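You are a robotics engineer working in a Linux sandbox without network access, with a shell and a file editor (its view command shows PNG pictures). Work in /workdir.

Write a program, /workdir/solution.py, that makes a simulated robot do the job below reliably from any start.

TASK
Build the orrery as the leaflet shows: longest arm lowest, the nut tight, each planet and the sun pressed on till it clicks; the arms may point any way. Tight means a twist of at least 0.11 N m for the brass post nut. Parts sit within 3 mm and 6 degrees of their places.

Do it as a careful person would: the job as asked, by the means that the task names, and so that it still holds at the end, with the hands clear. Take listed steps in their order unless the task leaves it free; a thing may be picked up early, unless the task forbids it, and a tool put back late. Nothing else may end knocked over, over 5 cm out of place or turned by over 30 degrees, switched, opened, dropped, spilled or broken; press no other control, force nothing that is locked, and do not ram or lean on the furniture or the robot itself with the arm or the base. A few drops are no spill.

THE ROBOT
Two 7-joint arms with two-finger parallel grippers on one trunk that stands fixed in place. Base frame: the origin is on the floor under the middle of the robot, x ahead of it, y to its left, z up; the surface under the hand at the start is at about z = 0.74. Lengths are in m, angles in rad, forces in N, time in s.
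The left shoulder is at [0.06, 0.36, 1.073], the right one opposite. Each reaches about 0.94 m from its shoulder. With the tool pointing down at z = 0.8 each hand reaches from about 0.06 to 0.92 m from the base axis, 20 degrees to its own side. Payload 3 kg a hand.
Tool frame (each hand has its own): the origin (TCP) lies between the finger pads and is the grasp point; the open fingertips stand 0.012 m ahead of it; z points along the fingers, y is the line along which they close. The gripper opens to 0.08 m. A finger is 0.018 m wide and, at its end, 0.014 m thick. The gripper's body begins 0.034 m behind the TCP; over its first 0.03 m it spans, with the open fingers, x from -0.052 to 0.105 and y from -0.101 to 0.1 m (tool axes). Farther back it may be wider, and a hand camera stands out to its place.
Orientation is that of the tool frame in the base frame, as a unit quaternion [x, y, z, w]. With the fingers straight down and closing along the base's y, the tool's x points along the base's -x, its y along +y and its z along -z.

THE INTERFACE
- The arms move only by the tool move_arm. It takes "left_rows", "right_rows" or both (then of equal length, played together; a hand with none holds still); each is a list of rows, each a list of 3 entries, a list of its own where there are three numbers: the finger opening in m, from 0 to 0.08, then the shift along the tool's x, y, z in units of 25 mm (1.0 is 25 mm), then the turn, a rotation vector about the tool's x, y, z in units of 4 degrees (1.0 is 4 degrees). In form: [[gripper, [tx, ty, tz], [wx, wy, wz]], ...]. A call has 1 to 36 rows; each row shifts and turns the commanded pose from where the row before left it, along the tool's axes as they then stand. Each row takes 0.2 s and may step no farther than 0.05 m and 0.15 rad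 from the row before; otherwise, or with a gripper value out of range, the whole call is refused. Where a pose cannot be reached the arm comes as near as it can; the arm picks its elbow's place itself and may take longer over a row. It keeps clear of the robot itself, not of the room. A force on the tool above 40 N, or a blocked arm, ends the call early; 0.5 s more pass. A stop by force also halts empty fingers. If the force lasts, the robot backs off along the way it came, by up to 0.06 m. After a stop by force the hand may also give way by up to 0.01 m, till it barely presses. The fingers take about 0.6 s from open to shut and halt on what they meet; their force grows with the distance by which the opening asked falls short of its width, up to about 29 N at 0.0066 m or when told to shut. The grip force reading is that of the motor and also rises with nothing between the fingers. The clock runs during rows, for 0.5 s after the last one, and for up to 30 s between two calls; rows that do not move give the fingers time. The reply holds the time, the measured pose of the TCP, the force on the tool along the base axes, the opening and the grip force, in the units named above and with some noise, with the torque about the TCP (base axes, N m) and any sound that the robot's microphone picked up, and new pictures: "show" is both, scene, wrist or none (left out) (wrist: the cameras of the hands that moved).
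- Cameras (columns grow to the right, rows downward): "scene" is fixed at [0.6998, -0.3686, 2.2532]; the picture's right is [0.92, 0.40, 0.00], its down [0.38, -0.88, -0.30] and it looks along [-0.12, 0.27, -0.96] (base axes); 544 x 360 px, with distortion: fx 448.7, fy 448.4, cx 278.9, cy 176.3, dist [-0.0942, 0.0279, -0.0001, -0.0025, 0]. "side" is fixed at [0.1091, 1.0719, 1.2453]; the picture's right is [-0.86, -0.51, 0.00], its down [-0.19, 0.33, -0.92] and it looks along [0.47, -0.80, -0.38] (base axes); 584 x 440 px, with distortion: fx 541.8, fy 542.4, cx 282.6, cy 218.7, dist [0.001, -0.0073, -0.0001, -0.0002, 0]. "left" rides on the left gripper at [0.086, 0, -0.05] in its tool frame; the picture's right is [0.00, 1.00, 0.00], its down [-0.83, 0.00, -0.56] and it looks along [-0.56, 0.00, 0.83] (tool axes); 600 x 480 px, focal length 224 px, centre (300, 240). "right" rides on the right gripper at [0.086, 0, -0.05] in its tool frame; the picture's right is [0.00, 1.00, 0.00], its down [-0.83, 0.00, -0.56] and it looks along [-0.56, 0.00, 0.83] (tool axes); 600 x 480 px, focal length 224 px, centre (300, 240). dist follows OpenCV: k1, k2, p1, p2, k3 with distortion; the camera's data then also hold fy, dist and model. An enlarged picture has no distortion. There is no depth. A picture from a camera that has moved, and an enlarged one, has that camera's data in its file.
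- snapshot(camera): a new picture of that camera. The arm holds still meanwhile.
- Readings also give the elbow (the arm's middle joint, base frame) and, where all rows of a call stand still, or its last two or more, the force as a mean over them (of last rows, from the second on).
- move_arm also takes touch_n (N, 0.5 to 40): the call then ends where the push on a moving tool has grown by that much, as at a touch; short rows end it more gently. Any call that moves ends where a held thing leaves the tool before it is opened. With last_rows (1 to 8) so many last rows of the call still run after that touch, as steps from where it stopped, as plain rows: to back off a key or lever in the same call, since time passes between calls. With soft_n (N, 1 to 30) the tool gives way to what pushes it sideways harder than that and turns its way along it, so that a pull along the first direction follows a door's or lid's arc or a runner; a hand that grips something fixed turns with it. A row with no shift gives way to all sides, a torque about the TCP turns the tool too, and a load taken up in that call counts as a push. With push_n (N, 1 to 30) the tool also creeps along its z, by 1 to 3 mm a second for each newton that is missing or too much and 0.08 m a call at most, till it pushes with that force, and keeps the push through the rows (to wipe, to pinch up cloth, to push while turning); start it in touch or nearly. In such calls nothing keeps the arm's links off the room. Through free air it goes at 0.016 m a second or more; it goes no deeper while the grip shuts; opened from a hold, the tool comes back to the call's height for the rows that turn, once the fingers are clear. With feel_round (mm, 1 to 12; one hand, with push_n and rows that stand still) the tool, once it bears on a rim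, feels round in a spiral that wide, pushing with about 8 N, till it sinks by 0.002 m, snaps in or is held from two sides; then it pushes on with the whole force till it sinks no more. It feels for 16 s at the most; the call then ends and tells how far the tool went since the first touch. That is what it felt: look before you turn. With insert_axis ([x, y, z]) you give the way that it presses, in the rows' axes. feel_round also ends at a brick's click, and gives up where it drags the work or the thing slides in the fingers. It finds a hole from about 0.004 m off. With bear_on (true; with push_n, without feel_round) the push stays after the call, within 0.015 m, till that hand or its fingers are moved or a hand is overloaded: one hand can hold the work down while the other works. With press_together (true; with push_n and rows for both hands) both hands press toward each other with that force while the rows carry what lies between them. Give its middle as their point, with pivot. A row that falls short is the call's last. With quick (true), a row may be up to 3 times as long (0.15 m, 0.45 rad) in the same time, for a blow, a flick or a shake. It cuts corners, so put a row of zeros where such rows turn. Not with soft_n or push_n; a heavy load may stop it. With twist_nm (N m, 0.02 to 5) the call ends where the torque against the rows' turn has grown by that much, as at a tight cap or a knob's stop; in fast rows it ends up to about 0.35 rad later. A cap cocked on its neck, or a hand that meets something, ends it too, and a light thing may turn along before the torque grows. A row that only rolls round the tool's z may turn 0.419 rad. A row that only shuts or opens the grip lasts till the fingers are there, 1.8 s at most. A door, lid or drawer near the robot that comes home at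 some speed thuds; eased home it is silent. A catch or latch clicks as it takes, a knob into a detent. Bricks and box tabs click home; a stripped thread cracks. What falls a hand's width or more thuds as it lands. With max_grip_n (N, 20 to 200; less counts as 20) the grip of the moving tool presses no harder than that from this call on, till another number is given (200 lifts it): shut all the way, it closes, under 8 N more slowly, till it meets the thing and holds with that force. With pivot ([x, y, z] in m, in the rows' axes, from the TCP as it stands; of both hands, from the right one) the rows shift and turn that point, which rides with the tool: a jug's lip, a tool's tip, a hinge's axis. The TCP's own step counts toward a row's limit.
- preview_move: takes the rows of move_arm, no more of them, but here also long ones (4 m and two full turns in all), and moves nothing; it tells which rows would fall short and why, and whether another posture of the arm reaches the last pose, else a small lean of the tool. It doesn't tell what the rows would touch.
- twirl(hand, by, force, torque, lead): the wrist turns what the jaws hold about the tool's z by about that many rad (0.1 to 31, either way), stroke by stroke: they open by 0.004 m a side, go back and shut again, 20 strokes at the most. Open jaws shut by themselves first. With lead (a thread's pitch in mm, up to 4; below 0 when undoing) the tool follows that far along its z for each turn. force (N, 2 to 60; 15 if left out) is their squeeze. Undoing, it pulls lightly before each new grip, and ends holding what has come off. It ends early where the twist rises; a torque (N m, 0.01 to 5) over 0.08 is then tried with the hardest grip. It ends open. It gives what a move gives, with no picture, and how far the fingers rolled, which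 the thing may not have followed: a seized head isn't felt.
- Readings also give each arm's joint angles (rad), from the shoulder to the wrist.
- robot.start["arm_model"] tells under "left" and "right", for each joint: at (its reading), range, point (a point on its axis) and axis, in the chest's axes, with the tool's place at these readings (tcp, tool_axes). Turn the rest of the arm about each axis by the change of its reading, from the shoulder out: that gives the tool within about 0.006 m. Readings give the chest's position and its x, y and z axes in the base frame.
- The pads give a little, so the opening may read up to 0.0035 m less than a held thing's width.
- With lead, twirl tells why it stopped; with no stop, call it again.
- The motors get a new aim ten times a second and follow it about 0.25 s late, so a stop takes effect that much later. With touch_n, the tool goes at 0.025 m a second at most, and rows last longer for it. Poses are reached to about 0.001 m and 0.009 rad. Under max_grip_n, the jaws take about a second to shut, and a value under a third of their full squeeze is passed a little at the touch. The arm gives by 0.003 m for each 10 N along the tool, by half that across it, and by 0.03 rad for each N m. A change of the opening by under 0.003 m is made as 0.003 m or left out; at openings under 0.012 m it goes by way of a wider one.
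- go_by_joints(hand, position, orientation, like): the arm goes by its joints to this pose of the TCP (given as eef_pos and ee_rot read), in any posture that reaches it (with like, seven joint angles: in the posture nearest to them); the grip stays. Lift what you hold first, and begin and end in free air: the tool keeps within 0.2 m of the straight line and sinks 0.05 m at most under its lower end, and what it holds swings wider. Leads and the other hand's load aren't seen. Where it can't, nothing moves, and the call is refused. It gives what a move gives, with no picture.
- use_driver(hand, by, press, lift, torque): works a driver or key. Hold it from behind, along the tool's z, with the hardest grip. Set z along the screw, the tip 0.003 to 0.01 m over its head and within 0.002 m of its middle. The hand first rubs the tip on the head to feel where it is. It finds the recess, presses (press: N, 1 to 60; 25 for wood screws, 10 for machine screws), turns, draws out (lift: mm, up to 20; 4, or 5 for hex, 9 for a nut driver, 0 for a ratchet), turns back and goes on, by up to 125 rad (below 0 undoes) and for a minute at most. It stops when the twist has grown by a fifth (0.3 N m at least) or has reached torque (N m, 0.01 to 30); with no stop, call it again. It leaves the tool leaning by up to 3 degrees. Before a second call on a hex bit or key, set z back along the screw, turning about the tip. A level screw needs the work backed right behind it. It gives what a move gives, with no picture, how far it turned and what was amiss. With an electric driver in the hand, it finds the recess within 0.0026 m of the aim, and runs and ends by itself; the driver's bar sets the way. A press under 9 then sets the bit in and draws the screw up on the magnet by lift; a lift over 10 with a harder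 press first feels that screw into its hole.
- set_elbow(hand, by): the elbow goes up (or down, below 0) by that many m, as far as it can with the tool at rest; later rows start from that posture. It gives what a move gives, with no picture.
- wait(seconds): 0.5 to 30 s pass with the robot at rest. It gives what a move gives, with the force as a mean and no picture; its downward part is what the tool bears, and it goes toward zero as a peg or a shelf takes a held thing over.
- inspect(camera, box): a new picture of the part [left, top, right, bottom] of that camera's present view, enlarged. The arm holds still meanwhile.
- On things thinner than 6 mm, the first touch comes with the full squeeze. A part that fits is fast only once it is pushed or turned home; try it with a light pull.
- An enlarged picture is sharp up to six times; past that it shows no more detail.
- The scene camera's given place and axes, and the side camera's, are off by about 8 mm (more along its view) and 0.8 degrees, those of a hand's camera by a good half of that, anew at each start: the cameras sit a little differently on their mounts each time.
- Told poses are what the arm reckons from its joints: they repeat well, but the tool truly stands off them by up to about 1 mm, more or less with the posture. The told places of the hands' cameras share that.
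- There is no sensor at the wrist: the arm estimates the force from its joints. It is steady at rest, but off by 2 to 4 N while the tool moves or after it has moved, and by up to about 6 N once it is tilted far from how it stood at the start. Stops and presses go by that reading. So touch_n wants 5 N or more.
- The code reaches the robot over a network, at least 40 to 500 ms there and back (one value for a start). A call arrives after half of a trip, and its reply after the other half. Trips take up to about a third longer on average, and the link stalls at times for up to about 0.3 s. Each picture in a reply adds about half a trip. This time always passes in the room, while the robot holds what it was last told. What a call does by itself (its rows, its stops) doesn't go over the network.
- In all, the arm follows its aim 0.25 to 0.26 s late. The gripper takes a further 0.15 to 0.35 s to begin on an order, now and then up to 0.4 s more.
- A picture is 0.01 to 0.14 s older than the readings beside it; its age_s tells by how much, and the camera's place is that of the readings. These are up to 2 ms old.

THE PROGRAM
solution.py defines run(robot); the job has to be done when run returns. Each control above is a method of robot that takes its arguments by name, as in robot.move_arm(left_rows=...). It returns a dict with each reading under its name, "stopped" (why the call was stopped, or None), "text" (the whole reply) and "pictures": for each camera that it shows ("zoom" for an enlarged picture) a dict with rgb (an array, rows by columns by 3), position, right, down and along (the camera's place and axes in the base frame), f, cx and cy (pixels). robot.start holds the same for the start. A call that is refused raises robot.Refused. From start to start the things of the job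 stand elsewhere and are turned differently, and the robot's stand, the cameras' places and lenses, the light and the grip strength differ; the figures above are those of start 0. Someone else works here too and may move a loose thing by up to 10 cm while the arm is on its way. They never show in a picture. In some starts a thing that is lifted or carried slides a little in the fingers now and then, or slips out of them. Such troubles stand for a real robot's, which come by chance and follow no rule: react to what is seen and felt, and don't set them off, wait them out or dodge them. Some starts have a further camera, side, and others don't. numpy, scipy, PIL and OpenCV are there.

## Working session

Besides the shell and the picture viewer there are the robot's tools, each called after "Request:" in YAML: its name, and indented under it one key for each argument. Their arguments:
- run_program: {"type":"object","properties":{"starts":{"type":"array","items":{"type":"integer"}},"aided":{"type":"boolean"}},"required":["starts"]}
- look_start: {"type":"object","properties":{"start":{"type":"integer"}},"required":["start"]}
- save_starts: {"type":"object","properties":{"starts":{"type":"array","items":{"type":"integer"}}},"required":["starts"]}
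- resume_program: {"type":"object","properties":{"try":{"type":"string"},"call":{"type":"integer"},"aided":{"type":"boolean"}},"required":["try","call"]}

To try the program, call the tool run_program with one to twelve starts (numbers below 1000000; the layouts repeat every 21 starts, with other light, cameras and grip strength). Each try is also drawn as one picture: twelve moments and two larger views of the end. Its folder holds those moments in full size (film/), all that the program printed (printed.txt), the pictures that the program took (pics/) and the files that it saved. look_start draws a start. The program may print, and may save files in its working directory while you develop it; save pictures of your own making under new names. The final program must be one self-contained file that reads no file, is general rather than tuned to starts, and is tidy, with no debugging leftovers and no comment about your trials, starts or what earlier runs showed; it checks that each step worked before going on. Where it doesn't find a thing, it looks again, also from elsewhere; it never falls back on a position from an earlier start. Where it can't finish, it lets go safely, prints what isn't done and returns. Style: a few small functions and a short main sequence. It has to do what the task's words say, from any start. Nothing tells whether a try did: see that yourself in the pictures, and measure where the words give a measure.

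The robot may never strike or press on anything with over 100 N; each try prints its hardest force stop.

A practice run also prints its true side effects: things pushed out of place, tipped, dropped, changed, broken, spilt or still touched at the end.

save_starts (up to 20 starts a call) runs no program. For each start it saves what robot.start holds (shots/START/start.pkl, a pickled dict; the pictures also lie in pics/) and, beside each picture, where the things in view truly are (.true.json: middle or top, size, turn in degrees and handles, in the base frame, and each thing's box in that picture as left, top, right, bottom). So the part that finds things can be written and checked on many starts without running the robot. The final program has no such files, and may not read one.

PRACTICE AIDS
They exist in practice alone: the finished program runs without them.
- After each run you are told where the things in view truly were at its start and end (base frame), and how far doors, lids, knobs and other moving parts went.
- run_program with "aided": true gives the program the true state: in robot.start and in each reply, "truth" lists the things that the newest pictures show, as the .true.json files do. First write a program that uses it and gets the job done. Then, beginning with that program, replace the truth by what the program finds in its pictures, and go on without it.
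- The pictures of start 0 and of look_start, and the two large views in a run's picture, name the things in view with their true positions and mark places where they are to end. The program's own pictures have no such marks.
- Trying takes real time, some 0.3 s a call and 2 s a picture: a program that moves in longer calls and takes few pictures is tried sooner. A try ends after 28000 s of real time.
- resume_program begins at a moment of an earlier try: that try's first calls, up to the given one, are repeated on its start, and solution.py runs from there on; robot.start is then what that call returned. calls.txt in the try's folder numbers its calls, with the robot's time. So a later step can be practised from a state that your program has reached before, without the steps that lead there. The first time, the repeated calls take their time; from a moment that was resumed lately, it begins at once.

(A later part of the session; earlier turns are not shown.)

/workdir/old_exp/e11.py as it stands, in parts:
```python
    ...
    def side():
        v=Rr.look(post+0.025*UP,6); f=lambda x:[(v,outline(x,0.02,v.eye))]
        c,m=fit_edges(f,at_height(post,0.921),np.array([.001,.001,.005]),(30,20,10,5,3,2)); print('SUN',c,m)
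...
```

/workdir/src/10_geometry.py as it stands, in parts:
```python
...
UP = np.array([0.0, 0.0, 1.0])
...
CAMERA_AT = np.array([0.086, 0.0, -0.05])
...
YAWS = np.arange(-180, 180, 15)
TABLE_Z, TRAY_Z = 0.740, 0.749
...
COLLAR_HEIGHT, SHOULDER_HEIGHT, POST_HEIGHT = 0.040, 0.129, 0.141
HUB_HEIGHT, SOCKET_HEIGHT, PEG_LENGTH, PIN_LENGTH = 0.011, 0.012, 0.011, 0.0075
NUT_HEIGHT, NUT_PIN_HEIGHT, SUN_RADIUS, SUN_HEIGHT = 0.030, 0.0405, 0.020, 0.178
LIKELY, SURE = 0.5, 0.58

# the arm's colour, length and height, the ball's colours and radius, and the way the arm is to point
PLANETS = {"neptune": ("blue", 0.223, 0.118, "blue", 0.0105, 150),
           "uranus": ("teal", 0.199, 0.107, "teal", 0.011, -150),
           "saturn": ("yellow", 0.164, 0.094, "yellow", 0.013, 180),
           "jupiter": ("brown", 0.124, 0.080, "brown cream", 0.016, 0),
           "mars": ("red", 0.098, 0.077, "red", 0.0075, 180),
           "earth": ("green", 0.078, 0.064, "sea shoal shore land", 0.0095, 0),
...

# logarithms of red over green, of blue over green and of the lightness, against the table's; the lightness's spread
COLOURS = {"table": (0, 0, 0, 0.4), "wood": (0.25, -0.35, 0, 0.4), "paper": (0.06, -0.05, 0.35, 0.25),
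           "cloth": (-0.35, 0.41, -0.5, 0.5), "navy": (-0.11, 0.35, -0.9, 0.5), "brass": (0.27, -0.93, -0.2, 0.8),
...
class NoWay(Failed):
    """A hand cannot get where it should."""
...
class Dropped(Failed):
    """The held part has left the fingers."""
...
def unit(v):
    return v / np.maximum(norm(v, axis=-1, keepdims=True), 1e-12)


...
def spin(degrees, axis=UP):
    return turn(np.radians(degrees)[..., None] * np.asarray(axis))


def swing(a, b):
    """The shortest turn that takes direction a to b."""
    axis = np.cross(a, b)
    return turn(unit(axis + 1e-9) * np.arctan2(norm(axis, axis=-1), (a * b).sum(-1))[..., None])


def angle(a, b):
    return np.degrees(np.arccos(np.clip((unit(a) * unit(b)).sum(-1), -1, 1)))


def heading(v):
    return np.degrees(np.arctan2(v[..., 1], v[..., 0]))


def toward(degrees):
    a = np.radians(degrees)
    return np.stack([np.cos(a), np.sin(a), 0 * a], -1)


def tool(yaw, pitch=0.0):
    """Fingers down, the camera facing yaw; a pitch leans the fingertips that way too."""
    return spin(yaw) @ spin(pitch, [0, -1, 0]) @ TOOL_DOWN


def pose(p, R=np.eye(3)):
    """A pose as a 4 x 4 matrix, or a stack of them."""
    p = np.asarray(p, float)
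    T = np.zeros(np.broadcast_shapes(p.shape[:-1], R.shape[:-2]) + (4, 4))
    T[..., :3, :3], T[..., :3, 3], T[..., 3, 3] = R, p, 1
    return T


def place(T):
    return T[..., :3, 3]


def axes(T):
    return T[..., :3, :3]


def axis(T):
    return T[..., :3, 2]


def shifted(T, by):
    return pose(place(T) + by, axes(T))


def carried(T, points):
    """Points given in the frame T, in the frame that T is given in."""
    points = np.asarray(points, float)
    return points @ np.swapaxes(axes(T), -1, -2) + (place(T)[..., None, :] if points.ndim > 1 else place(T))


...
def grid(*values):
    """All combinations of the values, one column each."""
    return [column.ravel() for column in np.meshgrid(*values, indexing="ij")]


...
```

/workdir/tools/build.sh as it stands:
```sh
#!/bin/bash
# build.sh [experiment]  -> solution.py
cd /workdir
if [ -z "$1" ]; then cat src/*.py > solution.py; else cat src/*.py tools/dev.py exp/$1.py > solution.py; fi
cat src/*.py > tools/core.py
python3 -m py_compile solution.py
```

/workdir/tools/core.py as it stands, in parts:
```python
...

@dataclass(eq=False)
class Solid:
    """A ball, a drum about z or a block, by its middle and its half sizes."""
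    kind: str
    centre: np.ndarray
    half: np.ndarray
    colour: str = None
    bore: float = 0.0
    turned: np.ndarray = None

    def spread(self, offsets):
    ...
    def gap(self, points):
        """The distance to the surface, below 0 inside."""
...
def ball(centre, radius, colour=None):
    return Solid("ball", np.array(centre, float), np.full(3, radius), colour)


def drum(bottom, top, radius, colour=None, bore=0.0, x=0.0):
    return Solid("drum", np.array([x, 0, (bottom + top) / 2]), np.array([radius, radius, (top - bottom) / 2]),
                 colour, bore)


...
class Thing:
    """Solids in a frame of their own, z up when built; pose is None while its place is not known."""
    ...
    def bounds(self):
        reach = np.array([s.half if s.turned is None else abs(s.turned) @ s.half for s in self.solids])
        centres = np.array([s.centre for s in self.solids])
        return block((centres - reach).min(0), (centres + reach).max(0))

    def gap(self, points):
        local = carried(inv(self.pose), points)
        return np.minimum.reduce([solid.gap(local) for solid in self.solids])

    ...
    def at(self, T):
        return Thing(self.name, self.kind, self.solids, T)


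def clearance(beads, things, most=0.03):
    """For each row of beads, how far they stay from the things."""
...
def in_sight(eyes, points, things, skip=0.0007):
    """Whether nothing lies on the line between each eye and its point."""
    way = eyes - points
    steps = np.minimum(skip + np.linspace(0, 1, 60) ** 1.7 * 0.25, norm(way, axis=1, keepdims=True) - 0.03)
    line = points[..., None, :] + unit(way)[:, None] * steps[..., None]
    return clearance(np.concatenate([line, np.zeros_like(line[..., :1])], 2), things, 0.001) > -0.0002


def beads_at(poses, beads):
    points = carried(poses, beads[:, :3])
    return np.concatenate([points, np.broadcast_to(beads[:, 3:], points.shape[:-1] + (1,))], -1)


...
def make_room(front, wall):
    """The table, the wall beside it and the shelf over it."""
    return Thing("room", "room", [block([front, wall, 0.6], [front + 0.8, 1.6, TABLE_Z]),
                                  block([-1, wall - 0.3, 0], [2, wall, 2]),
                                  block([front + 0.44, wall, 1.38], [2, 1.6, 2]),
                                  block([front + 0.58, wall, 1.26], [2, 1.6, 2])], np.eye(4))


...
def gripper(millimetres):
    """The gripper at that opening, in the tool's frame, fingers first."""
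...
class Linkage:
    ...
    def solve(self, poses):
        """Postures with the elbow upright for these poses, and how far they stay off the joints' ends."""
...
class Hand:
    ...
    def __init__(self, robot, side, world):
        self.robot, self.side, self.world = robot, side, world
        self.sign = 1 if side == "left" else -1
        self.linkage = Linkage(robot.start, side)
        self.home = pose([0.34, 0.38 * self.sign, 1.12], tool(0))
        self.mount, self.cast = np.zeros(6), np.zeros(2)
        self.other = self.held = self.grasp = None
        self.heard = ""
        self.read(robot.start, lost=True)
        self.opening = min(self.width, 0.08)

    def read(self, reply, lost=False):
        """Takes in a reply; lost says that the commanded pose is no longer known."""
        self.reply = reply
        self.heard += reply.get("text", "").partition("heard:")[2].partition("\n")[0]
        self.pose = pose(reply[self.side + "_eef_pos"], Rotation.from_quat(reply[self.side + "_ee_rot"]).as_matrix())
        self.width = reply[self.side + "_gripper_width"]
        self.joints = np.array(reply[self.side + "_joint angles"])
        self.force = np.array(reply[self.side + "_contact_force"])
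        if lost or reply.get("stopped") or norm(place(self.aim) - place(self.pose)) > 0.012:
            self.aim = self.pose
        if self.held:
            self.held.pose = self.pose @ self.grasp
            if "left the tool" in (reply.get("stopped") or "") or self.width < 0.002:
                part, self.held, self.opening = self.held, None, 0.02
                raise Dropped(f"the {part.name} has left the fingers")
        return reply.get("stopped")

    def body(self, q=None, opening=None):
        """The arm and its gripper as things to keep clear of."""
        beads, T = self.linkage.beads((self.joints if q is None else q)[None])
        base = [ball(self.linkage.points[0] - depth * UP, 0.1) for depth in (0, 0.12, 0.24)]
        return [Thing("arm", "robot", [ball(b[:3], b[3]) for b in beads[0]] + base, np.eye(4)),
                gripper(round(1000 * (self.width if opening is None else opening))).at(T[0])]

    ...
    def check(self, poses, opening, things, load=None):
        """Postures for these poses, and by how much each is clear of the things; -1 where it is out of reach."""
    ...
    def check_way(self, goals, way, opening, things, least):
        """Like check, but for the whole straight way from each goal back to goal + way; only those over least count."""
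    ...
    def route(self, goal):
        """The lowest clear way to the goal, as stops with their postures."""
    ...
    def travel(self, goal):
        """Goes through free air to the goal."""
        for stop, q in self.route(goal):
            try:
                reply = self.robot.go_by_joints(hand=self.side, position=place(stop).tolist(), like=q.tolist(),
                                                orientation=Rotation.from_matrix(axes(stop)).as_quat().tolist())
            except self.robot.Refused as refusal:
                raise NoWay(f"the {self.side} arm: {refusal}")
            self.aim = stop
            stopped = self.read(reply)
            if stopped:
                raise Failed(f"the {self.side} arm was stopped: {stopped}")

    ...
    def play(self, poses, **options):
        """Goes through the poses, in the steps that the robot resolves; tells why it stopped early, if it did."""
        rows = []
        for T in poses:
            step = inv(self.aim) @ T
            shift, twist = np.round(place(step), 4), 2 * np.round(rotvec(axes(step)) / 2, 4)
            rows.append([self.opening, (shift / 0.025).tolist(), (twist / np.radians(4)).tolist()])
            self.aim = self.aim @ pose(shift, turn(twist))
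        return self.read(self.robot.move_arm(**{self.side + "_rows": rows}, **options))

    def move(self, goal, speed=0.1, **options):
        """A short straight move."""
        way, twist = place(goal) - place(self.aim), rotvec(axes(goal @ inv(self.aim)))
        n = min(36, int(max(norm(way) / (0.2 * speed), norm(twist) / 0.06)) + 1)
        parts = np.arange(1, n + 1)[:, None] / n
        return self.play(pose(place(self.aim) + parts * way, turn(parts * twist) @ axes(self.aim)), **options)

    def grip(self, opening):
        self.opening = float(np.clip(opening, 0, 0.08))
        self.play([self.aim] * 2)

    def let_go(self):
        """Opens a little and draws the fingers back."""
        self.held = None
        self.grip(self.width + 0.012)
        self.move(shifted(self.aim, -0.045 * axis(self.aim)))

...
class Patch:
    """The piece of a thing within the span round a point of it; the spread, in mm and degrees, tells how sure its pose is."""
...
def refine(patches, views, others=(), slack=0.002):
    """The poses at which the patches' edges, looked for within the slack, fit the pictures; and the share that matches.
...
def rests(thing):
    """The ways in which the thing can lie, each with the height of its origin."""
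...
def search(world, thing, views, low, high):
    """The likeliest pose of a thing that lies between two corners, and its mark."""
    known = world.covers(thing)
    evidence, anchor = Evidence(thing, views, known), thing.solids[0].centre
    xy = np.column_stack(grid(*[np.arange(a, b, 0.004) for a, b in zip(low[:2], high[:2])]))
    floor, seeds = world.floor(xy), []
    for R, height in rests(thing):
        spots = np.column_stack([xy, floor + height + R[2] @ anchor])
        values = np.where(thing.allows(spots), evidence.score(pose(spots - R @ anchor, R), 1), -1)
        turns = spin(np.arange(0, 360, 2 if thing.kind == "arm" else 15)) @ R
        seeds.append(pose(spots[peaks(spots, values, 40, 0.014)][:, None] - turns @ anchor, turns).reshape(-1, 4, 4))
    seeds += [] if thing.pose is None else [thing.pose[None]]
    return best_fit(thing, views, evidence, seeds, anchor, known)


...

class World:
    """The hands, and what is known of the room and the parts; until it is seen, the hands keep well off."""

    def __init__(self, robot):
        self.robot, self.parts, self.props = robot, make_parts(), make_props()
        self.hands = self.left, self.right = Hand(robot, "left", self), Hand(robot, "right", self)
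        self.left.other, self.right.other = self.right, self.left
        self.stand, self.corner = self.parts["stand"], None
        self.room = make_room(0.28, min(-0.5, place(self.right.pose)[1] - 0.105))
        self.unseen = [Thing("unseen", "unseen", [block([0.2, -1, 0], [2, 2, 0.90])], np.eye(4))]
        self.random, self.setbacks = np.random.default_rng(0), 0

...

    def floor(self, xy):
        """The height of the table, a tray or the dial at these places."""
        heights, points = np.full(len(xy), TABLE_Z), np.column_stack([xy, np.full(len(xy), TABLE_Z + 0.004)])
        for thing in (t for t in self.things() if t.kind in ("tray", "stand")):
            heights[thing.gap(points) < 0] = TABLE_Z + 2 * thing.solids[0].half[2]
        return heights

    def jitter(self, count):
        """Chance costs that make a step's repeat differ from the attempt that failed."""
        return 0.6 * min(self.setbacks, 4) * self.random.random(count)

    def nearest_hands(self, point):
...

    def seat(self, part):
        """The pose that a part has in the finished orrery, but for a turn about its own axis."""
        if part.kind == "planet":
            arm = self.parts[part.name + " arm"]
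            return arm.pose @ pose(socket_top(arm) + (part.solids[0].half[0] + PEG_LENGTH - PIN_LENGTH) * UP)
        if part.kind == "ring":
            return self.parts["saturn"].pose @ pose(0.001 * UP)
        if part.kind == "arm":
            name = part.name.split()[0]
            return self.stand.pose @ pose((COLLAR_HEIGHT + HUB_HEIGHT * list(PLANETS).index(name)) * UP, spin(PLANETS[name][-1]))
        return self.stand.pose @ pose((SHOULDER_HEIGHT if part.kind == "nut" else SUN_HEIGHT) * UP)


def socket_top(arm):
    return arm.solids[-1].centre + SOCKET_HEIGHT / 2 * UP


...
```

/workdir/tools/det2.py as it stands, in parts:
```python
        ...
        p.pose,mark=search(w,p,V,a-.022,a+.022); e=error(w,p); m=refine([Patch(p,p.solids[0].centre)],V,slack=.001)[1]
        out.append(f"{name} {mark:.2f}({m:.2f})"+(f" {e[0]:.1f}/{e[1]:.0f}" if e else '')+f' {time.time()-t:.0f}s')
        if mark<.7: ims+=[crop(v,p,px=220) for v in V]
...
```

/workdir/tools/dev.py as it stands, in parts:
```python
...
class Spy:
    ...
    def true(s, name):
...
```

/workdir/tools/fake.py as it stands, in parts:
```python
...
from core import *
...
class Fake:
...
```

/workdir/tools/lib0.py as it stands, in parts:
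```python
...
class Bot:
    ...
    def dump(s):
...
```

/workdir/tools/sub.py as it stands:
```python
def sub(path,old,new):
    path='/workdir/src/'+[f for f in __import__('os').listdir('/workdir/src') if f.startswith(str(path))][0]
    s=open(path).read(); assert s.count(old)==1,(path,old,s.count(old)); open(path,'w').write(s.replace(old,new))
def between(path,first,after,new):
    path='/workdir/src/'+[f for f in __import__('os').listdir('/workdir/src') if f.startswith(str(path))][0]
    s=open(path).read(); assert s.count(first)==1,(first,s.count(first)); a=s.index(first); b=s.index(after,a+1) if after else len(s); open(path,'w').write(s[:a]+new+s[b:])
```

```bash
cd /workdir
cat > src/60_planning.py <<'EOF'
# ---------------------------------------------------------------- planning

def handle(part):
    """Where the fingers take a part, in its own frame, and how wide it is there."""
    if part.kind == "arm":
        return part.solids[-1].centre, 2 * part.solids[-1].half[0]
    return 0.021 * UP * (part.kind == "nut"), 2 * part.bounds.half[0]


def grips(world, part, opening):
    """Tool poses in which the fingers can close on the part without scraping what it lies on, and their costs."""
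    (point, width), pole = handle(part), axis(part.pose)
    centre, bar = carried(part.pose, point), part.pose[:3, 0]
    R = tool(*grid(YAWS + heading(pole if abs(pole[2]) < 0.7 else bar), [-33, -24, -12, 0, 12, 24]))
    askew = abs(90 - angle(R[..., 1], pole))
    if part.kind in ("planet", "sun"):
        R = R[askew < 70]
    else:
        R = R[askew < 14.5]
        R = swing(R[..., 1], unit(np.cross(pole, np.cross(R[..., 1], pole)))) @ R
    across = np.linspace(width / 2, opening / 2 + 0.016, 4)
    tips = carried(pose(centre, R), np.column_stack(grid([-0.009, 0.009], [*across, *-across], [0.0116])))
    lift = np.maximum((world.floor(tips) + 0.0013 - tips[..., 2]).max(1), 0.0025)
    x, y, z = (pole @ R).T
    costs = abs(np.degrees(np.arctan2(-x, -z)) - LEANS[part.kind]) / 20 + 6 * abs(y) + lift / 0.005
    if part.kind == "arm":
        costs += (90 - abs(90 - angle(R[..., 1], bar))) / 15
    return pose(centre + lift[:, None] * UP, R)[lift < 0.0113], costs[lift < 0.0113]


def picks(world, part, things):
    """The ways to pick the part up from among the things, as hand, pose and opening; the best first."""
    found, others = [], [thing for thing in things if thing is not part]
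    for spare, penalty in ((0.016, 0), (0.009, 2)):
        opening = handle(part)[1] + spare
        poses, costs = grips(world, part, opening)
        if not len(poses):
            continue
        margin = clearance(beads_at(shifted(poses, 0.005 * UP), gripper(round(1000 * opening)).beads), others, 0.006)
        costs = costs + penalty + (0.006 - margin) / 0.001
        for rank, hand in enumerate(world.nearest_hands(place(part.pose))):
            gaps = hand.check_way(poses, HOVER * UP, opening, things + hand.other.parked, 0.0003)[1]
            found += [(cost + 0.3 * rank, hand, T, opening) for cost, T in
                      zip((costs + world.jitter(len(costs)))[gaps > 0.0003], poses[gaps > 0.0003])]
    return [choice[1:] for choice in sorted(found, key=lambda choice: choice[0])]


def choose_pick(world, part, *plans):
    """The best way to pick the part up that lets the first plan work, or else the next."""
    choices = picks(world, part, world.things())
    for plan in plans:
        tried = set()
        for hand, T, opening in choices:
            grasp = inv(T) @ part.pose
            sort = hand, *np.round(6 * axes(grasp)[:, 0 if part.kind == "arm" else 2]), round(6 * grasp[0, 2])
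            if sort not in tried and len(tried) < 24 and plan(world, hand, part, grasp):
                return hand, T, opening
            tried.add(sort)
    raise NoWay(f"no hand can pick up the {part.name}")


def seatings(world, hand, part, grasp, things):
    """Tool poses that put the part on its seat, with their postures and costs."""
    turns = np.array([0, 5, -5, 10, -10, 18, -18]) if part.kind == "arm" else YAWS
    seats, opening = world.seat(part) @ pose(np.zeros(3), spin(turns)), handle(part)[1] + RELEASE
    goals, way = seats @ inv(grasp), (world.joint(part).depth + 0.025) * UP
    q, gaps = hand.check_way(goals, way, opening, things, 0.0015)
    gaps = np.minimum(gaps, hand.check_way(goals, -RETREAT * axis(goals), opening, things, 0.0015)[1])
    if part.kind == "arm":
        bar = part.beads[part.beads[:, 0] > 0.03]
        for rise in np.linspace(0.003 * UP, way, 12):
            gaps = np.minimum(gaps, clearance(beads_at(shifted(seats, rise), bar), things))
    costs = 0.01 / np.maximum(gaps, 1e-4) + abs(turns) / 3 * (part.kind == "arm") + world.jitter(len(gaps))
    return goals[gaps > 0.0015], q[gaps > 0.0015], costs[gaps > 0.0015]


def holds(world, helper, arm, things):
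    """Tool poses in which the helper can take the arm by its rod, with their postures and costs; the best first."""
    yaws, pitches, depths = grid(YAWS, [-90, -75, -60, 45, 60], [0.024, 0.032])
    poses = pose(carried(arm.pose, socket_top(arm) - depths[:, None] * UP), swing(UP, axis(arm.pose)) @ tool(yaws, pitches))
    q, gaps = helper.check_way(poses, -RETREAT * axis(poses), ROD_OPENING, things, 0.002)
    others = [thing for thing in things if thing is not arm]
    margin = clearance(beads_at(poses, gripper(round(1000 * ROD_OPENING)).beads), others)
    costs = 0.01 / np.maximum(np.minimum(margin, 3 * gaps), 1e-4) + 0.5 * (pitches > 0) + world.jitter(len(gaps))
    order = [k for k in np.argsort(costs) if gaps[k] > 0.002]
    return list(zip(poses[order], q[order], costs[order]))


def plan_fit(world, hand, part, grasp):
    """The tool's pose with the part on its seat and, for a planet, the other hand's on the rod; None if there is none."""
    things = [thing for thing in world.things() if thing is not part]
    goals, q, costs = seatings(world, hand, part, grasp, things + hand.other.parked[:0])
    if not len(goals):
        return None
    if part.kind != "planet":
        return goals[(costs + abs(q - hand.joints).max(1) / 4).argmin()], None
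    arm, plans = world.joint(part).base, []
    mouth, eyes = carried(arm.pose, socket_top(arm) + 0.004 * UP), carried(goals, CAMERA_AT)
    for hold, posture, cost in holds(world, hand.other, arm, things)[:30]:
        helper, eye = hand.other.body(posture, ROD_OPENING), carried(hold, CAMERA_AT)
        gaps = hand.check_way(goals, 0.035 * UP, handle(part)[1] + RELEASE, helper, 0.004)[1]
        for k in np.flatnonzero(gaps > 0.004):
            both = [*things, *helper, *hand.body(q[k], handle(part)[1]), part.at(shifted(world.seat(part), 0.011 * UP))]
            apart = abs(90 - angle(eye - mouth, eyes[k] - mouth))
            if apart < 55 and in_sight(np.array([eye, eyes[k]]), mouth, both, 0.004).all():
                plans.append((cost + costs[k] + 0.02 / gaps[k] + (apart / 35) ** 2, goals[k], hold))
        if len(plans) > 12:
            break
    return min(plans, key=lambda plan: plan[0])[1:] if plans else None


def free_spots(world, part):
    """Level places, within both hands' reach if may be, that lie far from all else and from the orrery to be."""
    spots = world.corner + np.column_stack(grid(np.arange(0.07, 0.37, 0.03), np.arange(0.2, 1.15, 0.03), [0]))
    spots[:, 2] = world.floor(spots)
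    level = (world.floor(spots[:, None] + 0.035 * toward(YAWS)) == spots[:, 2:]).all(1)
    things = [t for t in world.things() + world.ghosts() if t is not part and t.kind not in ("room", "tray")]
    things += [Thing("posts", "tray", tray.solids[1:], tray.pose) for tray in world.props[:2]]
    columns = spots[:, None] + np.arange(0.01, 0.17, 0.02)[:, None] * UP
    room = clearance(np.concatenate([columns, 0 * columns[..., :1]], 2), things, 0.12)
    costs = 0.2 / np.maximum(room, 1e-3) + 4 * np.maximum(abs(spots[:, 1]) - 0.2, 0) + world.jitter(len(room))
    return spots[level][np.argsort(costs[level])[:14]]


def plan_rest(world, hand, part, grasp):
    """A tool pose that sets the part down on a free spot, as upright as it can rest; None if there is none."""
    pitches, opening = np.arange(-75, 61, 1.5), handle(part)[1] + RELEASE
    leans, load = pose(np.zeros(3), tool(0 * pitches, pitches)), beads_at(grasp, part.beads)
    part_low, hand_low = ((beads_at(leans, beads) @ [0, 0, 1, -1]).min(1) for beads in (load, gripper(round(1000 * opening)).beads))
    height, tilts = np.maximum(0.0005 - part_low, 0.0025 - hand_low), np.array([angle(R[:, 2], UP) for R, _ in rests(part)])
    off = abs(angle(axis(leans @ grasp), UP)[:, None] - tilts)
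    costs = (off + 0.3 * tilts + 500 * (off > 4) * (part.kind == "arm")).min(1) + 1000 * (height + part_low > 0.005)
    things = [thing for thing in world.things() if thing is not part]
    spots = free_spots(world, part)
    for k in np.argsort(costs)[:24:4]:
        spot, yaws = grid(np.arange(len(spots)), YAWS)
        goals = pose(spots[spot] + height[k] * UP, tool(yaws, pitches[k] + 0 * yaws))
        q, gaps = hand.check_way(goals, HOVER * UP, opening, things + hand.other.parked, 0.0005)
        gaps = np.minimum(gaps, hand.check(shifted(goals, -RETREAT * axis(goals)), opening, things)[1])
        beads = beads_at(goals, load)
        level = np.ptp(world.floor(beads[..., :3]), axis=1) == 0
        clear = clearance(beads + [0, 0, 0.008, 0], things + world.ghosts(), 0.008) > 0.006
        good = np.flatnonzero((gaps > 0.0005) & level & clear)
        if len(good) and costs[k] < 500:
            return goals[good[(spot / 3 + abs(q - hand.joints).max(1))[good].argmin()]], None
    return None


EOF
cd tools && python3 - <<'EOF'
from sub import *
sub(60,"things + hand.other.parked[:0])","things)")
sub(10,"LIKELY, SURE = 0.5, 0.58\n","""LIKELY, SURE = 0.5, 0.58
HOVER, RETREAT, RELEASE, ROD_OPENING = 0.06, 0.045, 0.009, 0.018
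# how far the tool is to lean from a part's own axis, so that the hand's camera sees it go on
LEANS = {"arm": 0, "nut": 35, "sun": 20, "planet": 34, "ring": 10}
""")
sub(30,"""        self.opening = min(self.width, 0.08)
""","""        self.opening = min(self.width, 0.08)
        self.parked = self.body(self.linkage.solve(self.home[None])[0][0])
""")
between(30,"    def read(self, reply, lost=False):","    def body(",'''    def read(self, reply):
        self.pose = pose(reply[self.side + "_eef_pos"], Rotation.from_quat(reply[self.side + "_ee_rot"]).as_matrix())
        self.width = reply[self.side + "_gripper_width"]
        self.joints = np.array(reply[self.side + "_joint angles"])
        self.force = np.array(reply[self.side + "_contact_force"])
        if self.held:
            self.held.pose = self.pose @ self.grasp

    def call(self, control, **arguments):
        """Works one of the robot's controls for this hand; tells why it stopped early, if it did."""
        try:
            reply = getattr(self.robot, control)(**arguments)
        except self.robot.Refused as refusal:
            self.aim = self.pose
            raise NoWay(f"the {self.side} arm: {refusal}") from None
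        self.world.told += reply["text"]
        for hand in (self, self.other):
            hand.read(reply)
        if reply["stopped"] or norm(place(self.aim) - place(self.pose)) > 0.02:
            self.aim = self.pose
        for hand in (self, self.other):
            if hand.held and (hand.width < 0.002 or hand is self and "left the tool" in (reply["stopped"] or "")):
                part, hand.held, hand.opening = hand.held, None, 0.03
                raise Dropped(f"the {part.name} has left the fingers")
        return reply["stopped"]

''')
sub(30,"""        self.heard = ""
        self.read(robot.start, lost=True)
        self.opening = min(self.width, 0.08)
""","""        self.read(robot.start)
        self.aim, self.opening = self.pose, min(self.width, 0.08)
""")
between(30,"        for stop, q in self.route(goal):","            if stopped:",'''        for self.aim, q in self.route(goal):
            stopped = self.call("go_by_joints", hand=self.side, position=place(self.aim).tolist(), like=q.tolist(),
                                orientation=Rotation.from_matrix(axes(self.aim)).as_quat().tolist())
''')
sub(30,"""return self.read(self.robot.move_arm(**{self.side + "_rows": rows}, **options))""","""return self.call("move_arm", **{self.side + "_rows": rows}, **options)""")
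sub(30,"""        self.grip(self.width + 0.012)
        self.move(shifted(self.aim, -0.045 * axis(self.aim)))""","""        self.grip(max(self.width + RELEASE + 0.002, ROD_OPENING))
        self.move(shifted(self.aim, -RETREAT * axis(self.aim)), 0.06)""")
sub(50,"self.random, self.setbacks = np.random.default_rng(0), 0",'self.random, self.setbacks, self.told = np.random.default_rng(0), 0, ""')
between(50,"    def floor(self, xy):","    def jitter(",'''    def floor(self, points):
        """The height of the table, a tray or the dial under these points."""
        heights, low = np.full(points.shape[:-1], TABLE_Z), points * [1, 1, 0] + (TABLE_Z + 0.004) * UP
        for thing in (t for t in self.things() if t.kind in ("tray", "stand")):
            heights[thing.solids[0].gap(carried(inv(thing.pose), low)) < 0] = TABLE_Z + 2 * thing.solids[0].half[2]
        return heights

''')
between(50,"    def seat(self, part):","def socket_top",'''    def joint(self, part):
        name = part.name.split()[0]
        if part.kind == "arm":
            height = COLLAR_HEIGHT + HUB_HEIGHT * list(PLANETS).index(name)
            return Joint(self.stand, pose(height * UP, spin(PLANETS[name][-1])), np.zeros(3), POST_HEIGHT - height)
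        if part.kind == "planet":
            arm, tip = self.parts[name + " arm"], -(part.solids[0].half[0] + PEG_LENGTH) * UP
            return Joint(arm, pose(socket_top(arm) - tip - PIN_LENGTH * UP), tip, PIN_LENGTH)
        if part.kind == "nut":
            return Joint(self.stand, pose(SHOULDER_HEIGHT * UP), np.zeros(3), POST_HEIGHT - SHOULDER_HEIGHT)
        if part.kind == "sun":
            return Joint(self.parts["nut"], pose((NUT_HEIGHT + SUN_FLAT) * UP), -SUN_FLAT * UP, NUT_PIN_HEIGHT - NUT_HEIGHT)
        return Joint(self.parts["saturn"], pose(0.001 * UP), np.zeros(3), 0.01)

    def seat(self, part):
        """The pose that a part has in the finished orrery, but for a turn about its own axis."""
        joint = self.joint(part)
        return joint.base.pose @ joint.seat

    def ghosts(self, before=None):
        """The arms that are still to go on, up to a given part, in their places give or take a few degrees."""
        arms = [self.parts[name] for name in ORDER[:min(8, ORDER.index(before.name) if before else 8)]]
        return [arm.at(self.seat(arm) @ pose(np.zeros(3), spin(a))) for arm in arms if not arm.fitted for a in (-4, 4)]


''')
sub(50,"class World:",'''@dataclass
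class Joint:
    """What a part goes onto, its seat in that thing's frame, its own leading point and how deep that goes."""
    base: Thing
    seat: np.ndarray
    tip: np.ndarray
    depth: float


class World:''')
sub(10,"SUN_RADIUS, SUN_HEIGHT = 0.030, 0.0405, 0.020, 0.178","SUN_RADIUS, SUN_FLAT = 0.030, 0.0405, 0.020, 0.0192")
sub(10,"\n# logarithms of red",'''ORDER = [name + " arm" for name in PLANETS] + ["nut", "sun", *list(PLANETS)[4:], *list(PLANETS)[:4], "ring"]

# logarithms of red''')
sub(45,"""    xy = np.column_stack(grid(*[np.arange(a, b, 0.004) for a, b in zip(low[:2], high[:2])]))
    floor, seeds = world.floor(xy), []
    for R, height in rests(thing):
        spots = np.column_stack([xy, floor + height + R[2] @ anchor])
""","""    ground, seeds = np.column_stack(grid(*[np.arange(a, b, 0.004) for a, b in zip(low[:2], high[:2])], [0])), []
    ground[:, 2] = world.floor(ground)
    for R, height in rests(thing):
        spots = ground + (height + R[2] @ anchor) * UP
""")
EOF
./build.sh survey; sed -n '/^def carried/,/^def nudged/p' ../src/10_geometry.py
```

```text
def carried(T, points):
    """Points given in the frame T, in the frame that T is given in."""
    points = np.asarray(points, float)
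    return points @ np.swapaxes(axes(T), -1, -2) + (place(T)[..., None, :] if points.ndim > 1 else place(T))


def nudged(T, x, about):
```

```bash
cd /workdir/tools && python3 - <<'EOF'
import json,glob
for n in list(range(0,11))+[12,13]:
    T={}
    for f in glob.glob(f'/workdir/shots/{n}/pics/*.true.json'):
        d=json.load(open(f)); d=d if isinstance(d,list) else d.get('things',d)
        for t in d: T[t['name']]=t
    s=T['orrery stand']['centre']; a=T['blue neptune arm']['centre']; print(n,s[:2],'nep',a[:2],'d',round(s[0]-a[0],3),round(s[1]-a[1],3),end=' | ')
EOF
cat > head1.py <<'EOF'
from fake import *
import core
def scene(x,y,front,wall,heads,leaf=.38,n=0):
    w=World(Fake(n)); w.unseen=[]; w.corner=np.array([front,wall,TABLE_Z]); w.room=make_room(front,wall)
    for p,d in zip(w.props,([.21,.975],[.21,.335],[leaf,.66],[.2,1.38])): p.pose=pose(w.corner+[*d,0])
    w.stand.pose=pose([x,y,TABLE_Z])
    for name,h in zip(PLANETS,heads): PLANETS[name]=(*PLANETS[name][:-1],h)
    for h in w.hands: h.joints=h.linkage.solve(h.home[None])[0][0]; h.pose=h.home; h.width=.03
    return w
def nominal(part,pitch,yaw=90):
    return inv(pose(handle(part)[0]+.004*UP,tool(yaw,pitch)))
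def yp(T): R=axes(T); return f"{heading(np.cross(R[:, 1], UP)):.0f}/{np.degrees(np.arctan2(-R[2, 0], -R[2, 2])):.0f}"
def trial(w,verbose=False,only=None):
    bad=[]
    for name in ORDER:
        p=w.parts[name]; out=[]
        if not only or p.kind in only:
          for h in w.hands:
            pitches={'arm':[0],'nut':[57],'sun':[12],'planet':[36],'ring':[0]}[p.kind]
            for pitch in pitches:
                plan=plan_fit(w,h,p,nominal(p,pitch)) or (p.kind=='arm' and plan_fit(w,h,p,nominal(p,pitch,-90)))
                out.append('none' if not plan else yp(plan[0])+(' h '+yp(plan[1]) if plan[1] is not None else ''))
                if not plan: bad.append(h.side[0]+':'+name)
          if verbose: print(name,out)
        p.pose=w.seat(p); p.fitted=True
    return bad
if __name__=='__main__':
    t=time.time(); print(trial(scene(.48,.08,.3,-.535,[p[-1] for p in PLANETS.values()]),True),time.time()-t)
EOF
OMP_NUM_THREADS=1 python3 head1.py
```

```text
0 [0.478, 0.077] nep [0.48, 0.342] d -0.002 -0.265 | 1 [0.602, 0.115] nep [0.58, 0.342] d 0.022 -0.227 | 2 [0.561, 0.159] nep [0.58, 0.342] d -0.019 -0.183 | 3 [0.555, 0.048] nep [0.53, 0.292] d 0.025 -0.244 | 4 [0.608, 0.002] nep [0.62, 0.248] d -0.012 -0.246 | 5 [0.618, 0.076] nep [0.63, 0.292] d -0.012 -0.216 | 6 [0.503, 0.124] nep [0.48, 0.342] d 0.023 -0.218 | 7 [0.714, 0.038] nep [0.68, 0.242] d 0.034 -0.204 | 8 [0.522, 0.121] nep [0.526, 0.328] d -0.004 -0.207 | 9 [0.537, 0.116] nep [0.53, 0.342] d 0.007 -0.226 | 10 [0.613, 0.018] nep [0.63, 0.242] d -0.017 -0.224 | 12 [0.51, 0.137] nep [0.48, 0.342] d 0.03 -0.205 | 13 [0.623, 0.127] nep [0.58, 0.342] d 0.043 -0.215 | neptune arm ['none', '-120/-0']
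uranus arm ['-60/-0', '-60/-0']
saturn arm ['-90/-0', '-95/-0']
jupiter arm ['85/-0', '90/-0']
mars arm ['-90/-0', '-100/-0']
earth arm ['85/-0', '90/-0']
venus arm ['-90/-0', '-108/-0']
mercury arm ['80/-0', '90/-0']
nut ['-75/57', 'none']
sun ['-15/12', '30/12']
mars ['none', 'none']
earth ['-30/36 h -75/-90', '135/36 h 90/-90']
venus ['none', '45/36 h 90/-90']
mercury ['none', 'none']
neptune ['-180/36 h 135/-90', '90/36 h 45/-90']
uranus ['135/36 h -180/-90', '135/36 h -180/-90']
saturn ['-150/36 h -180/-90', '-150/36 h -180/-90']
jupiter ['none', '135/36 h 90/-90']
ring ['-75/-0', '120/-0']
['l:neptune arm', 'r:nut', 'l:mars', 'r:mars', 'l:venus', 'l:mercury', 'r:mercury', 'l:jupiter'] 17.476540088653564
```

```bash
cd /workdir/tools && cat > t3.py <<'EOF'
from head1 import *
w=scene(.48,.08,.3,-.535,[0]*8)
print('yaw columns:',' '.join(f'{a}' for a in YAWS[::2]))
for x,y in ((.28,.08),(.4,.08),(.55,.08),(.72,.04),(.82,.04),(.5,.3),(.5,-.15)):
    row=[]
    for pitch,z in ((-90,.872),(-60,.872),(50,.872),(36,.915)):
        s=''
        for h in w.hands:
            T=pose([x,y,z],tool(YAWS,pitch+0*YAWS)); g=h.check(T,.02,[w.room]+h.other.parked)[1]; s=s+'|'+''.join('#' if v>.002 else '.' for v in g)
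        row.append(f'{pitch:3d}'+s)
    print(x,y,'\n   '+'\n   '.join(row))
EOF
OMP_NUM_THREADS=1 python3 t3.py
```

```text
yaw columns: -180 -150 -120 -90 -60 -30 0 30 60 90 120 150
0.28 0.08 
   -90|###################....#|##......##########.....#
   -60|##################......|##......############..##
    50|######.........#########|########...........#####
    36|#######...........######|########......#.#.######
0.4 0.08 
   -90|.##################.....|#......######......#####
   -60|.##################.....|#......#################
    50|#######...........######|#######...........######
    36|########.##........#####|#######.....############
0.55 0.08 
   -90|..######.....######.....|.......####.........####
   -60|.###################....|#.....######.......#####
    50|########............####|.................#######
    36|###############.....####|#####.....#####.########
0.72 0.04 
   -90|..###............##.....|......##.............##.
   -60|.#####..........#####...|#....####............###
    50|....#####.#.............|.........############...
    36|...##############.......|........#############...
0.82 0.04 
   -90|..##..............##....|......................#.
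   -60|####..............######|######................##
    50|......####.#####........|..........####.###......
    36|......##########........|...........#######......
0.5 0.3 
   -90|...##################...|#.......#..............#
   -60|...##################...|##....####.............#
    50|#########...........####|..........############..
    36|#############........###|..............########..
0.5 -0.15 
   -90|.###..........####......|.....##################.
   -60|#####........######.....|.....##################.
    50|.######.................|######...........#######
    36|###############....#...#|#####.........##########
```

```bash
cd /workdir/tools && cat > head2.py <<'EOF'
"""Precomputes which holds and insertions are possible, for the search of the arms' directions."""
from head1 import *
SC=[(.46,.08,.3,-.535,.38),(.52,.16,.3,-.535,.36),(.61,.0,.44,-.63,.38),(.72,.04,.5,-.635,.36),(.63,.15,.4,-.535,.37)]
N=list(PLANETS); H=YAWS
w=scene(.5,.08,.3,-.535,[0]*8); S0=w.stand.pose
for n in ORDER: p=w.parts[n]; p.pose=w.seat(p)
def rel(T): return inv(S0)@T
def fat(mm): g=gripper(mm); return Thing('g','g',g.solids+[ball([0,0,-.19],.06),ball([0,0,-.25],.07)],np.eye(4))
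def local_poses(k):
    arm,p=w.parts[N[k]+' arm'],w.parts[N[k]]
    y,pi,d=grid(YAWS,[-90,-75,-60,45,60],[.024,.032]); hold=rel(pose(carried(arm.pose,socket_top(arm)-d[:,None]*UP),tool(y,pi)))
    tilt=angle(rests(p)[0][0][:,2],UP); pits=[24,12] if N[k]=='saturn' else [tilt-33,tilt-12]
    y,pi=grid(YAWS,pits); goal=rel(pose(place(p.pose)+.005*UP,tool(y,pi)))
    return hold,goal
def hits(poses,mm,beads,ways,margin):
    """poses x headings: does the gripper meet these beads turned by each heading?"""
    g=fat(mm); B=beads_at(pose(np.zeros(3),spin(H)),beads); out=np.zeros((len(poses),len(H)),bool)
    for i,T in enumerate(poses):
        for way in ways(T): out[i]|=clearance(B,[g.at(shifted(T,way))],margin+.001)<margin
    return out
def arm_beads(j,planet):
    a,p=w.parts[N[j]+' arm'],w.parts[N[j]]; b=beads_at(rel(a.pose),a.beads); b=b[np.hypot(b[:,0],b[:,1])>.015][::2]
    return np.vstack([b,beads_at(rel(p.pose),p.beads[:1])]) if planet else b
back=lambda T:[0*UP,-.022*axis(T),-.045*axis(T)]; upw=lambda T:[0*UP,.03*UP,-.04*axis(T)]
def part1(k):
    hold,goal=local_poses(k); arm,p=w.parts[N[k]+' arm'],w.parts[N[k]]; mm=round(1000*(handle(p)[1]+RELEASE))
    core_=[w.stand.at(np.eye(4)),Thing('hubs','x',[drum(.04,.128,.013)],np.eye(4))]+[w.parts[n].at(rel(w.parts[n].pose)) for n in ('nut','sun',N[k]+' arm')]
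    ok=lambda P,mm,ways,m: np.array([min(clearance(beads_at(shifted(T,v)[None],gripper(mm).beads),core_)[0] for v in ways(T))>m for T in P])
    hold=hold[ok(hold,18,back,.002)]; goal=goal[ok(goal,mm,upw,.002)]
    mouth=carried(rel(arm.pose),socket_top(arm)+.004*UP); pair=np.zeros((len(hold),len(goal)),bool); pl=p.at(shifted(rel(p.pose),.011*UP))
    for i,T in enumerate(hold):
        g=fat(18).at(T); gaps=np.minimum(*[clearance(beads_at(shifted(goal,v*UP),fat(mm).beads),[g]) for v in (0,.035)]); eye=carried(T,CAMERA_AT)
        for j in np.flatnonzero(gaps>.005):
            e2=carried(goal[j],CAMERA_AT); pair[i,j]=abs(90-angle(eye-mouth,e2-mouth))<50 and in_sight(np.array([eye,e2]),mouth,core_+[g,gripper(mm-9).at(goal[j]),pl],.004).all()
    hold,goal,pair=hold[pair.any(1)],goal[pair.any(0)],pair[pair.any(1)][:,pair.any(0)]
    before=ORDER[:ORDER.index(N[k])]
    hh=np.array([hits(hold,18,arm_beads(j,N[j] in before),back,.006) if j!=k else np.zeros((len(hold),24),bool) for j in range(8)])
    gh=np.array([hits(goal,mm,arm_beads(j,N[j] in before),upw,.006) if j!=k else np.zeros((len(goal),24),bool) for j in range(8)])
    hr=np.zeros((len(SC),2,24,len(hold)),bool); gr=np.zeros((len(SC),2,24,len(goal)),bool); ar=np.zeros((len(SC),2,24),bool)
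    ap=rel(pose(carried(arm.pose,socket_top(arm)-.003*UP),tool(np.array([90,-90,90,-90,90,-90]),np.array([0,0,24,24,-24,-24]))))
    for s,sc in enumerate(SC):
        v=scene(*sc[:4],[0]*8,sc[4])
        for hd in range(24):
            F=v.stand.pose@pose(np.zeros(3),spin(H[hd])); th=[v.room,*v.props]
            if clearance(beads_at((F@rel(arm.pose))[None],arm.beads),[v.props[2]])[0]<.012: continue
            for a,hand in enumerate(v.hands):
                t=th+hand.other.parked[:0]; P=F@hold
                hr[s,a,hd]=np.minimum(hand.check(P,.018,t)[1],hand.check(shifted(P,-.045*axis(P)),.018,t)[1])>.004
                gr[s,a,hd]=np.minimum(*[hand.check(shifted(F@goal,u*UP),mm/1000,t)[1] for u in (0,.035)])>.004
                ar[s,a,hd]=(np.minimum(*[hand.check(shifted(F@ap,u*UP),.02,t)[1] for u in (0,.125-.011*k)])>.004).any()
    return dict(hold=hold,goal=goal,pair=pair,hh=hh,gh=gh,hr=hr,gr=gr,ar=ar)
def nut():
    y,pi=grid(YAWS,[57,66,-66]); goal=pose((.137+.021+.003)*UP,tool(y,pi))
    gh=np.array([hits(goal,31,arm_beads(j,False),upw,.006) for j in range(8)]); gr=np.zeros((len(SC),2,len(goal)),bool)
    for s,sc in enumerate(SC):
        v=scene(*sc[:4],[0]*8,sc[4])
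        for a,hand in enumerate(v.hands): gr[s,a]=np.minimum(*[hand.check(shifted(v.stand.pose@goal,u*UP),.031,[v.room,*v.props,v.stand])[1] for u in (0,.03)])>.004
    return dict(goal=goal,gh=gh,gr=gr,pi=pi)
if __name__=='__main__':
    for k in sys.argv[1:]:
        t=time.time(); d=nut() if k=='nut' else part1(int(k)); pickle.dump(d,open(f'/tmp/head_{k}.pkl','wb')); print(k,{a:b.shape for a,b in d.items() if a in('pair','goal')},f'{time.time()-t:.0f}s',flush=True)
EOF
export OMP_NUM_THREADS=1; (timeout 570 python3 head2.py 7 5 3 1 nut &  timeout 570 python3 head2.py 6 4 2 0; wait)
```

```text
7 {'goal': (0, 4, 4), 'pair': (0, 0)} 6s
6 {'goal': (12, 4, 4), 'pair': (30, 12)} 22s
5 {'goal': (24, 4, 4), 'pair': (26, 24)} 23s
4 {'goal': (10, 4, 4), 'pair': (26, 10)} 19s
3 {'goal': (40, 4, 4), 'pair': (30, 40)} 27s
2 {'goal': (47, 4, 4), 'pair': (34, 47)} 30s
1 {'goal': (48, 4, 4), 'pair': (38, 48)} 32s
nut {'goal': (72, 4, 4)} 2s
0 {'goal': (48, 4, 4), 'pair': (42, 48)} 31s
```

```bash
cd /workdir/tools && cat > t3.py <<'EOF'
from head2 import *
for k in (7,4):
    hold,goal=local_poses(k); arm,p=w.parts[N[k]+' arm'],w.parts[N[k]]; mm=round(1000*(handle(p)[1]+RELEASE))
    core_=[w.stand.at(np.eye(4)),Thing('hubs','x',[drum(.04,.128,.013)],np.eye(4))]+[w.parts[n].at(rel(w.parts[n].pose)) for n in ('nut','sun',N[k]+' arm')]
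    gap=lambda P,mm,ways: np.array([min(clearance(beads_at(shifted(T,v)[None],gripper(mm).beads),core_)[0] for v in ways(T)) for T in P])
    gh=gap(hold,18,back); gg=gap(goal,mm,upw)
    print(N[k],'holds mm (rows pitch -90,-75,-60,45,60 x depth)'); print(np.round(1000*gh.reshape(24,10).T[:,12:]).astype(int)); print('goals'); print(np.round(1000*gg.reshape(24,2).T[:,12:]).astype(int))
    mouth=carried(rel(arm.pose),socket_top(arm)+.004*UP); pl=p.at(shifted(rel(p.pose),.011*UP))
    print('own LOS',[int(in_sight(carried(T,CAMERA_AT)[None],mouth,core_+[gripper(mm-9).at(T),pl],.004)[0]) for T in goal[24:]])
    print('helper LOS',[int(in_sight(carried(T,CAMERA_AT)[None],mouth,core_+[gripper(18).at(T),pl],.004)[0]) for T in hold[180:190]])
    T=hold[180]; print(yp(T),np.round(1000*clearance(beads_at(goal,fat(mm).beads),[fat(18).at(T)]).reshape(24,2).T).astype(int))
EOF
OMP_NUM_THREADS=1 python3 t3.py
```

```text
mercury holds mm (rows pitch -90,-75,-60,45,60 x depth)
[[  5   5   5   5   2   2   1  -5 -10 -12 -13 -12]
 [  4   1  -1  -1  -2  -2  -2  -7 -10 -11 -13 -14]
 [  5   5   5   5   3   2   1  -6 -10 -12 -13 -12]
 [  4   2  -1  -3  -3  -3  -2  -6  -9 -13 -13 -12]
 [  4   4   4   3   2   2  -1  -6 -14 -17 -21 -22]
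 [  4   2  -1  -3  -3  -3  -3  -6 -10 -13 -18 -19]
 [-27 -23 -22 -21 -20 -17  -7   2   2   3   4   4]
 [-19 -21 -22 -25 -19 -11  -4  -3  -3  -2   0   2]
 [-27 -22 -21 -17 -14  -6  -1   2   2   3   4   4]
 [-23 -23 -18 -13 -10  -6  -3  -3  -3  -3  -1   2]]
goals
[[ -4  -5  -5  -9 -15 -15  -9 -10  -8  -4   2   6]
 [-17 -18 -16 -17 -20 -16  -9  -9  -9  -5   1   5]]
own LOS [0, 0, 0, 0, 1, 1, 1, 1, 1, 1, 1, 1, 1, 1, 1, 1, 1, 1, 1, 1, 1, 1, 1, 1]
helper LOS [1, 1, 0, 0, 0, 0, 1, 0, 0, 0]
90/-90 [[ -7 -17 -16 -14 -19 -18 -22 -18 -19 -14 -16 -17  -7   8  13  15  15  15  16  15  15  15  13   8]
 [  7 -14 -18 -28 -27 -24 -24 -24 -27 -28 -18 -14   7  11  12  14  16  16  17  16  16  14  12  11]]
mars holds mm (rows pitch -90,-75,-60,45,60 x depth)
[[  5   5   5   5   5   5   5  -4 -12 -15 -15 -15]
 [  6   6   6   6   6   6   6  -4 -14 -17 -20 -15]
 [  5   5   5   5   5   5   5  -6 -16 -20 -26 -22]
 [  6   6   6   6   6   6   6  -7 -12 -13 -18 -20]
 [  4   4   4   4   4   4   3 -15 -19 -22 -21 -21]
 [  6   6   6   6   6   6   6 -11 -22 -24 -27 -19]
 [-22  -8 -13 -21 -20 -20  -7   4   4   4   4   4]
 [-18 -16 -18 -24 -18 -24  -4   6   6   6   6   6]
 [-27 -21 -21 -22 -19 -15   3   4   4   4   4   4]
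 [-21 -19 -27 -24 -22 -11   6   6   6   6   6   6]]
goals
[[-20  -7   7   7   0  -2   7   7   7   7   7   7]
 [-22  -9   0  -7 -14  -8   8   8   8   8   8   8]]
own LOS [1, 1, 1, 1, 1, 1, 1, 1, 1, 1, 1, 1, 1, 1, 1, 1, 1, 1, 1, 1, 1, 1, 1, 1]
helper LOS [1, 1, 0, 0, 0, 0, 1, 0, 0, 0]
90/-90 [[ -8 -18 -17 -15 -19 -18 -22 -18 -19 -15 -17 -18  -8   7  13  16  16  16  16  16  16  16  13   7]
 [  6 -15 -18 -29 -29 -23 -24 -23 -29 -29 -18 -15   6  11  12  14  16  16  17  16  16  14  12  11]]
```

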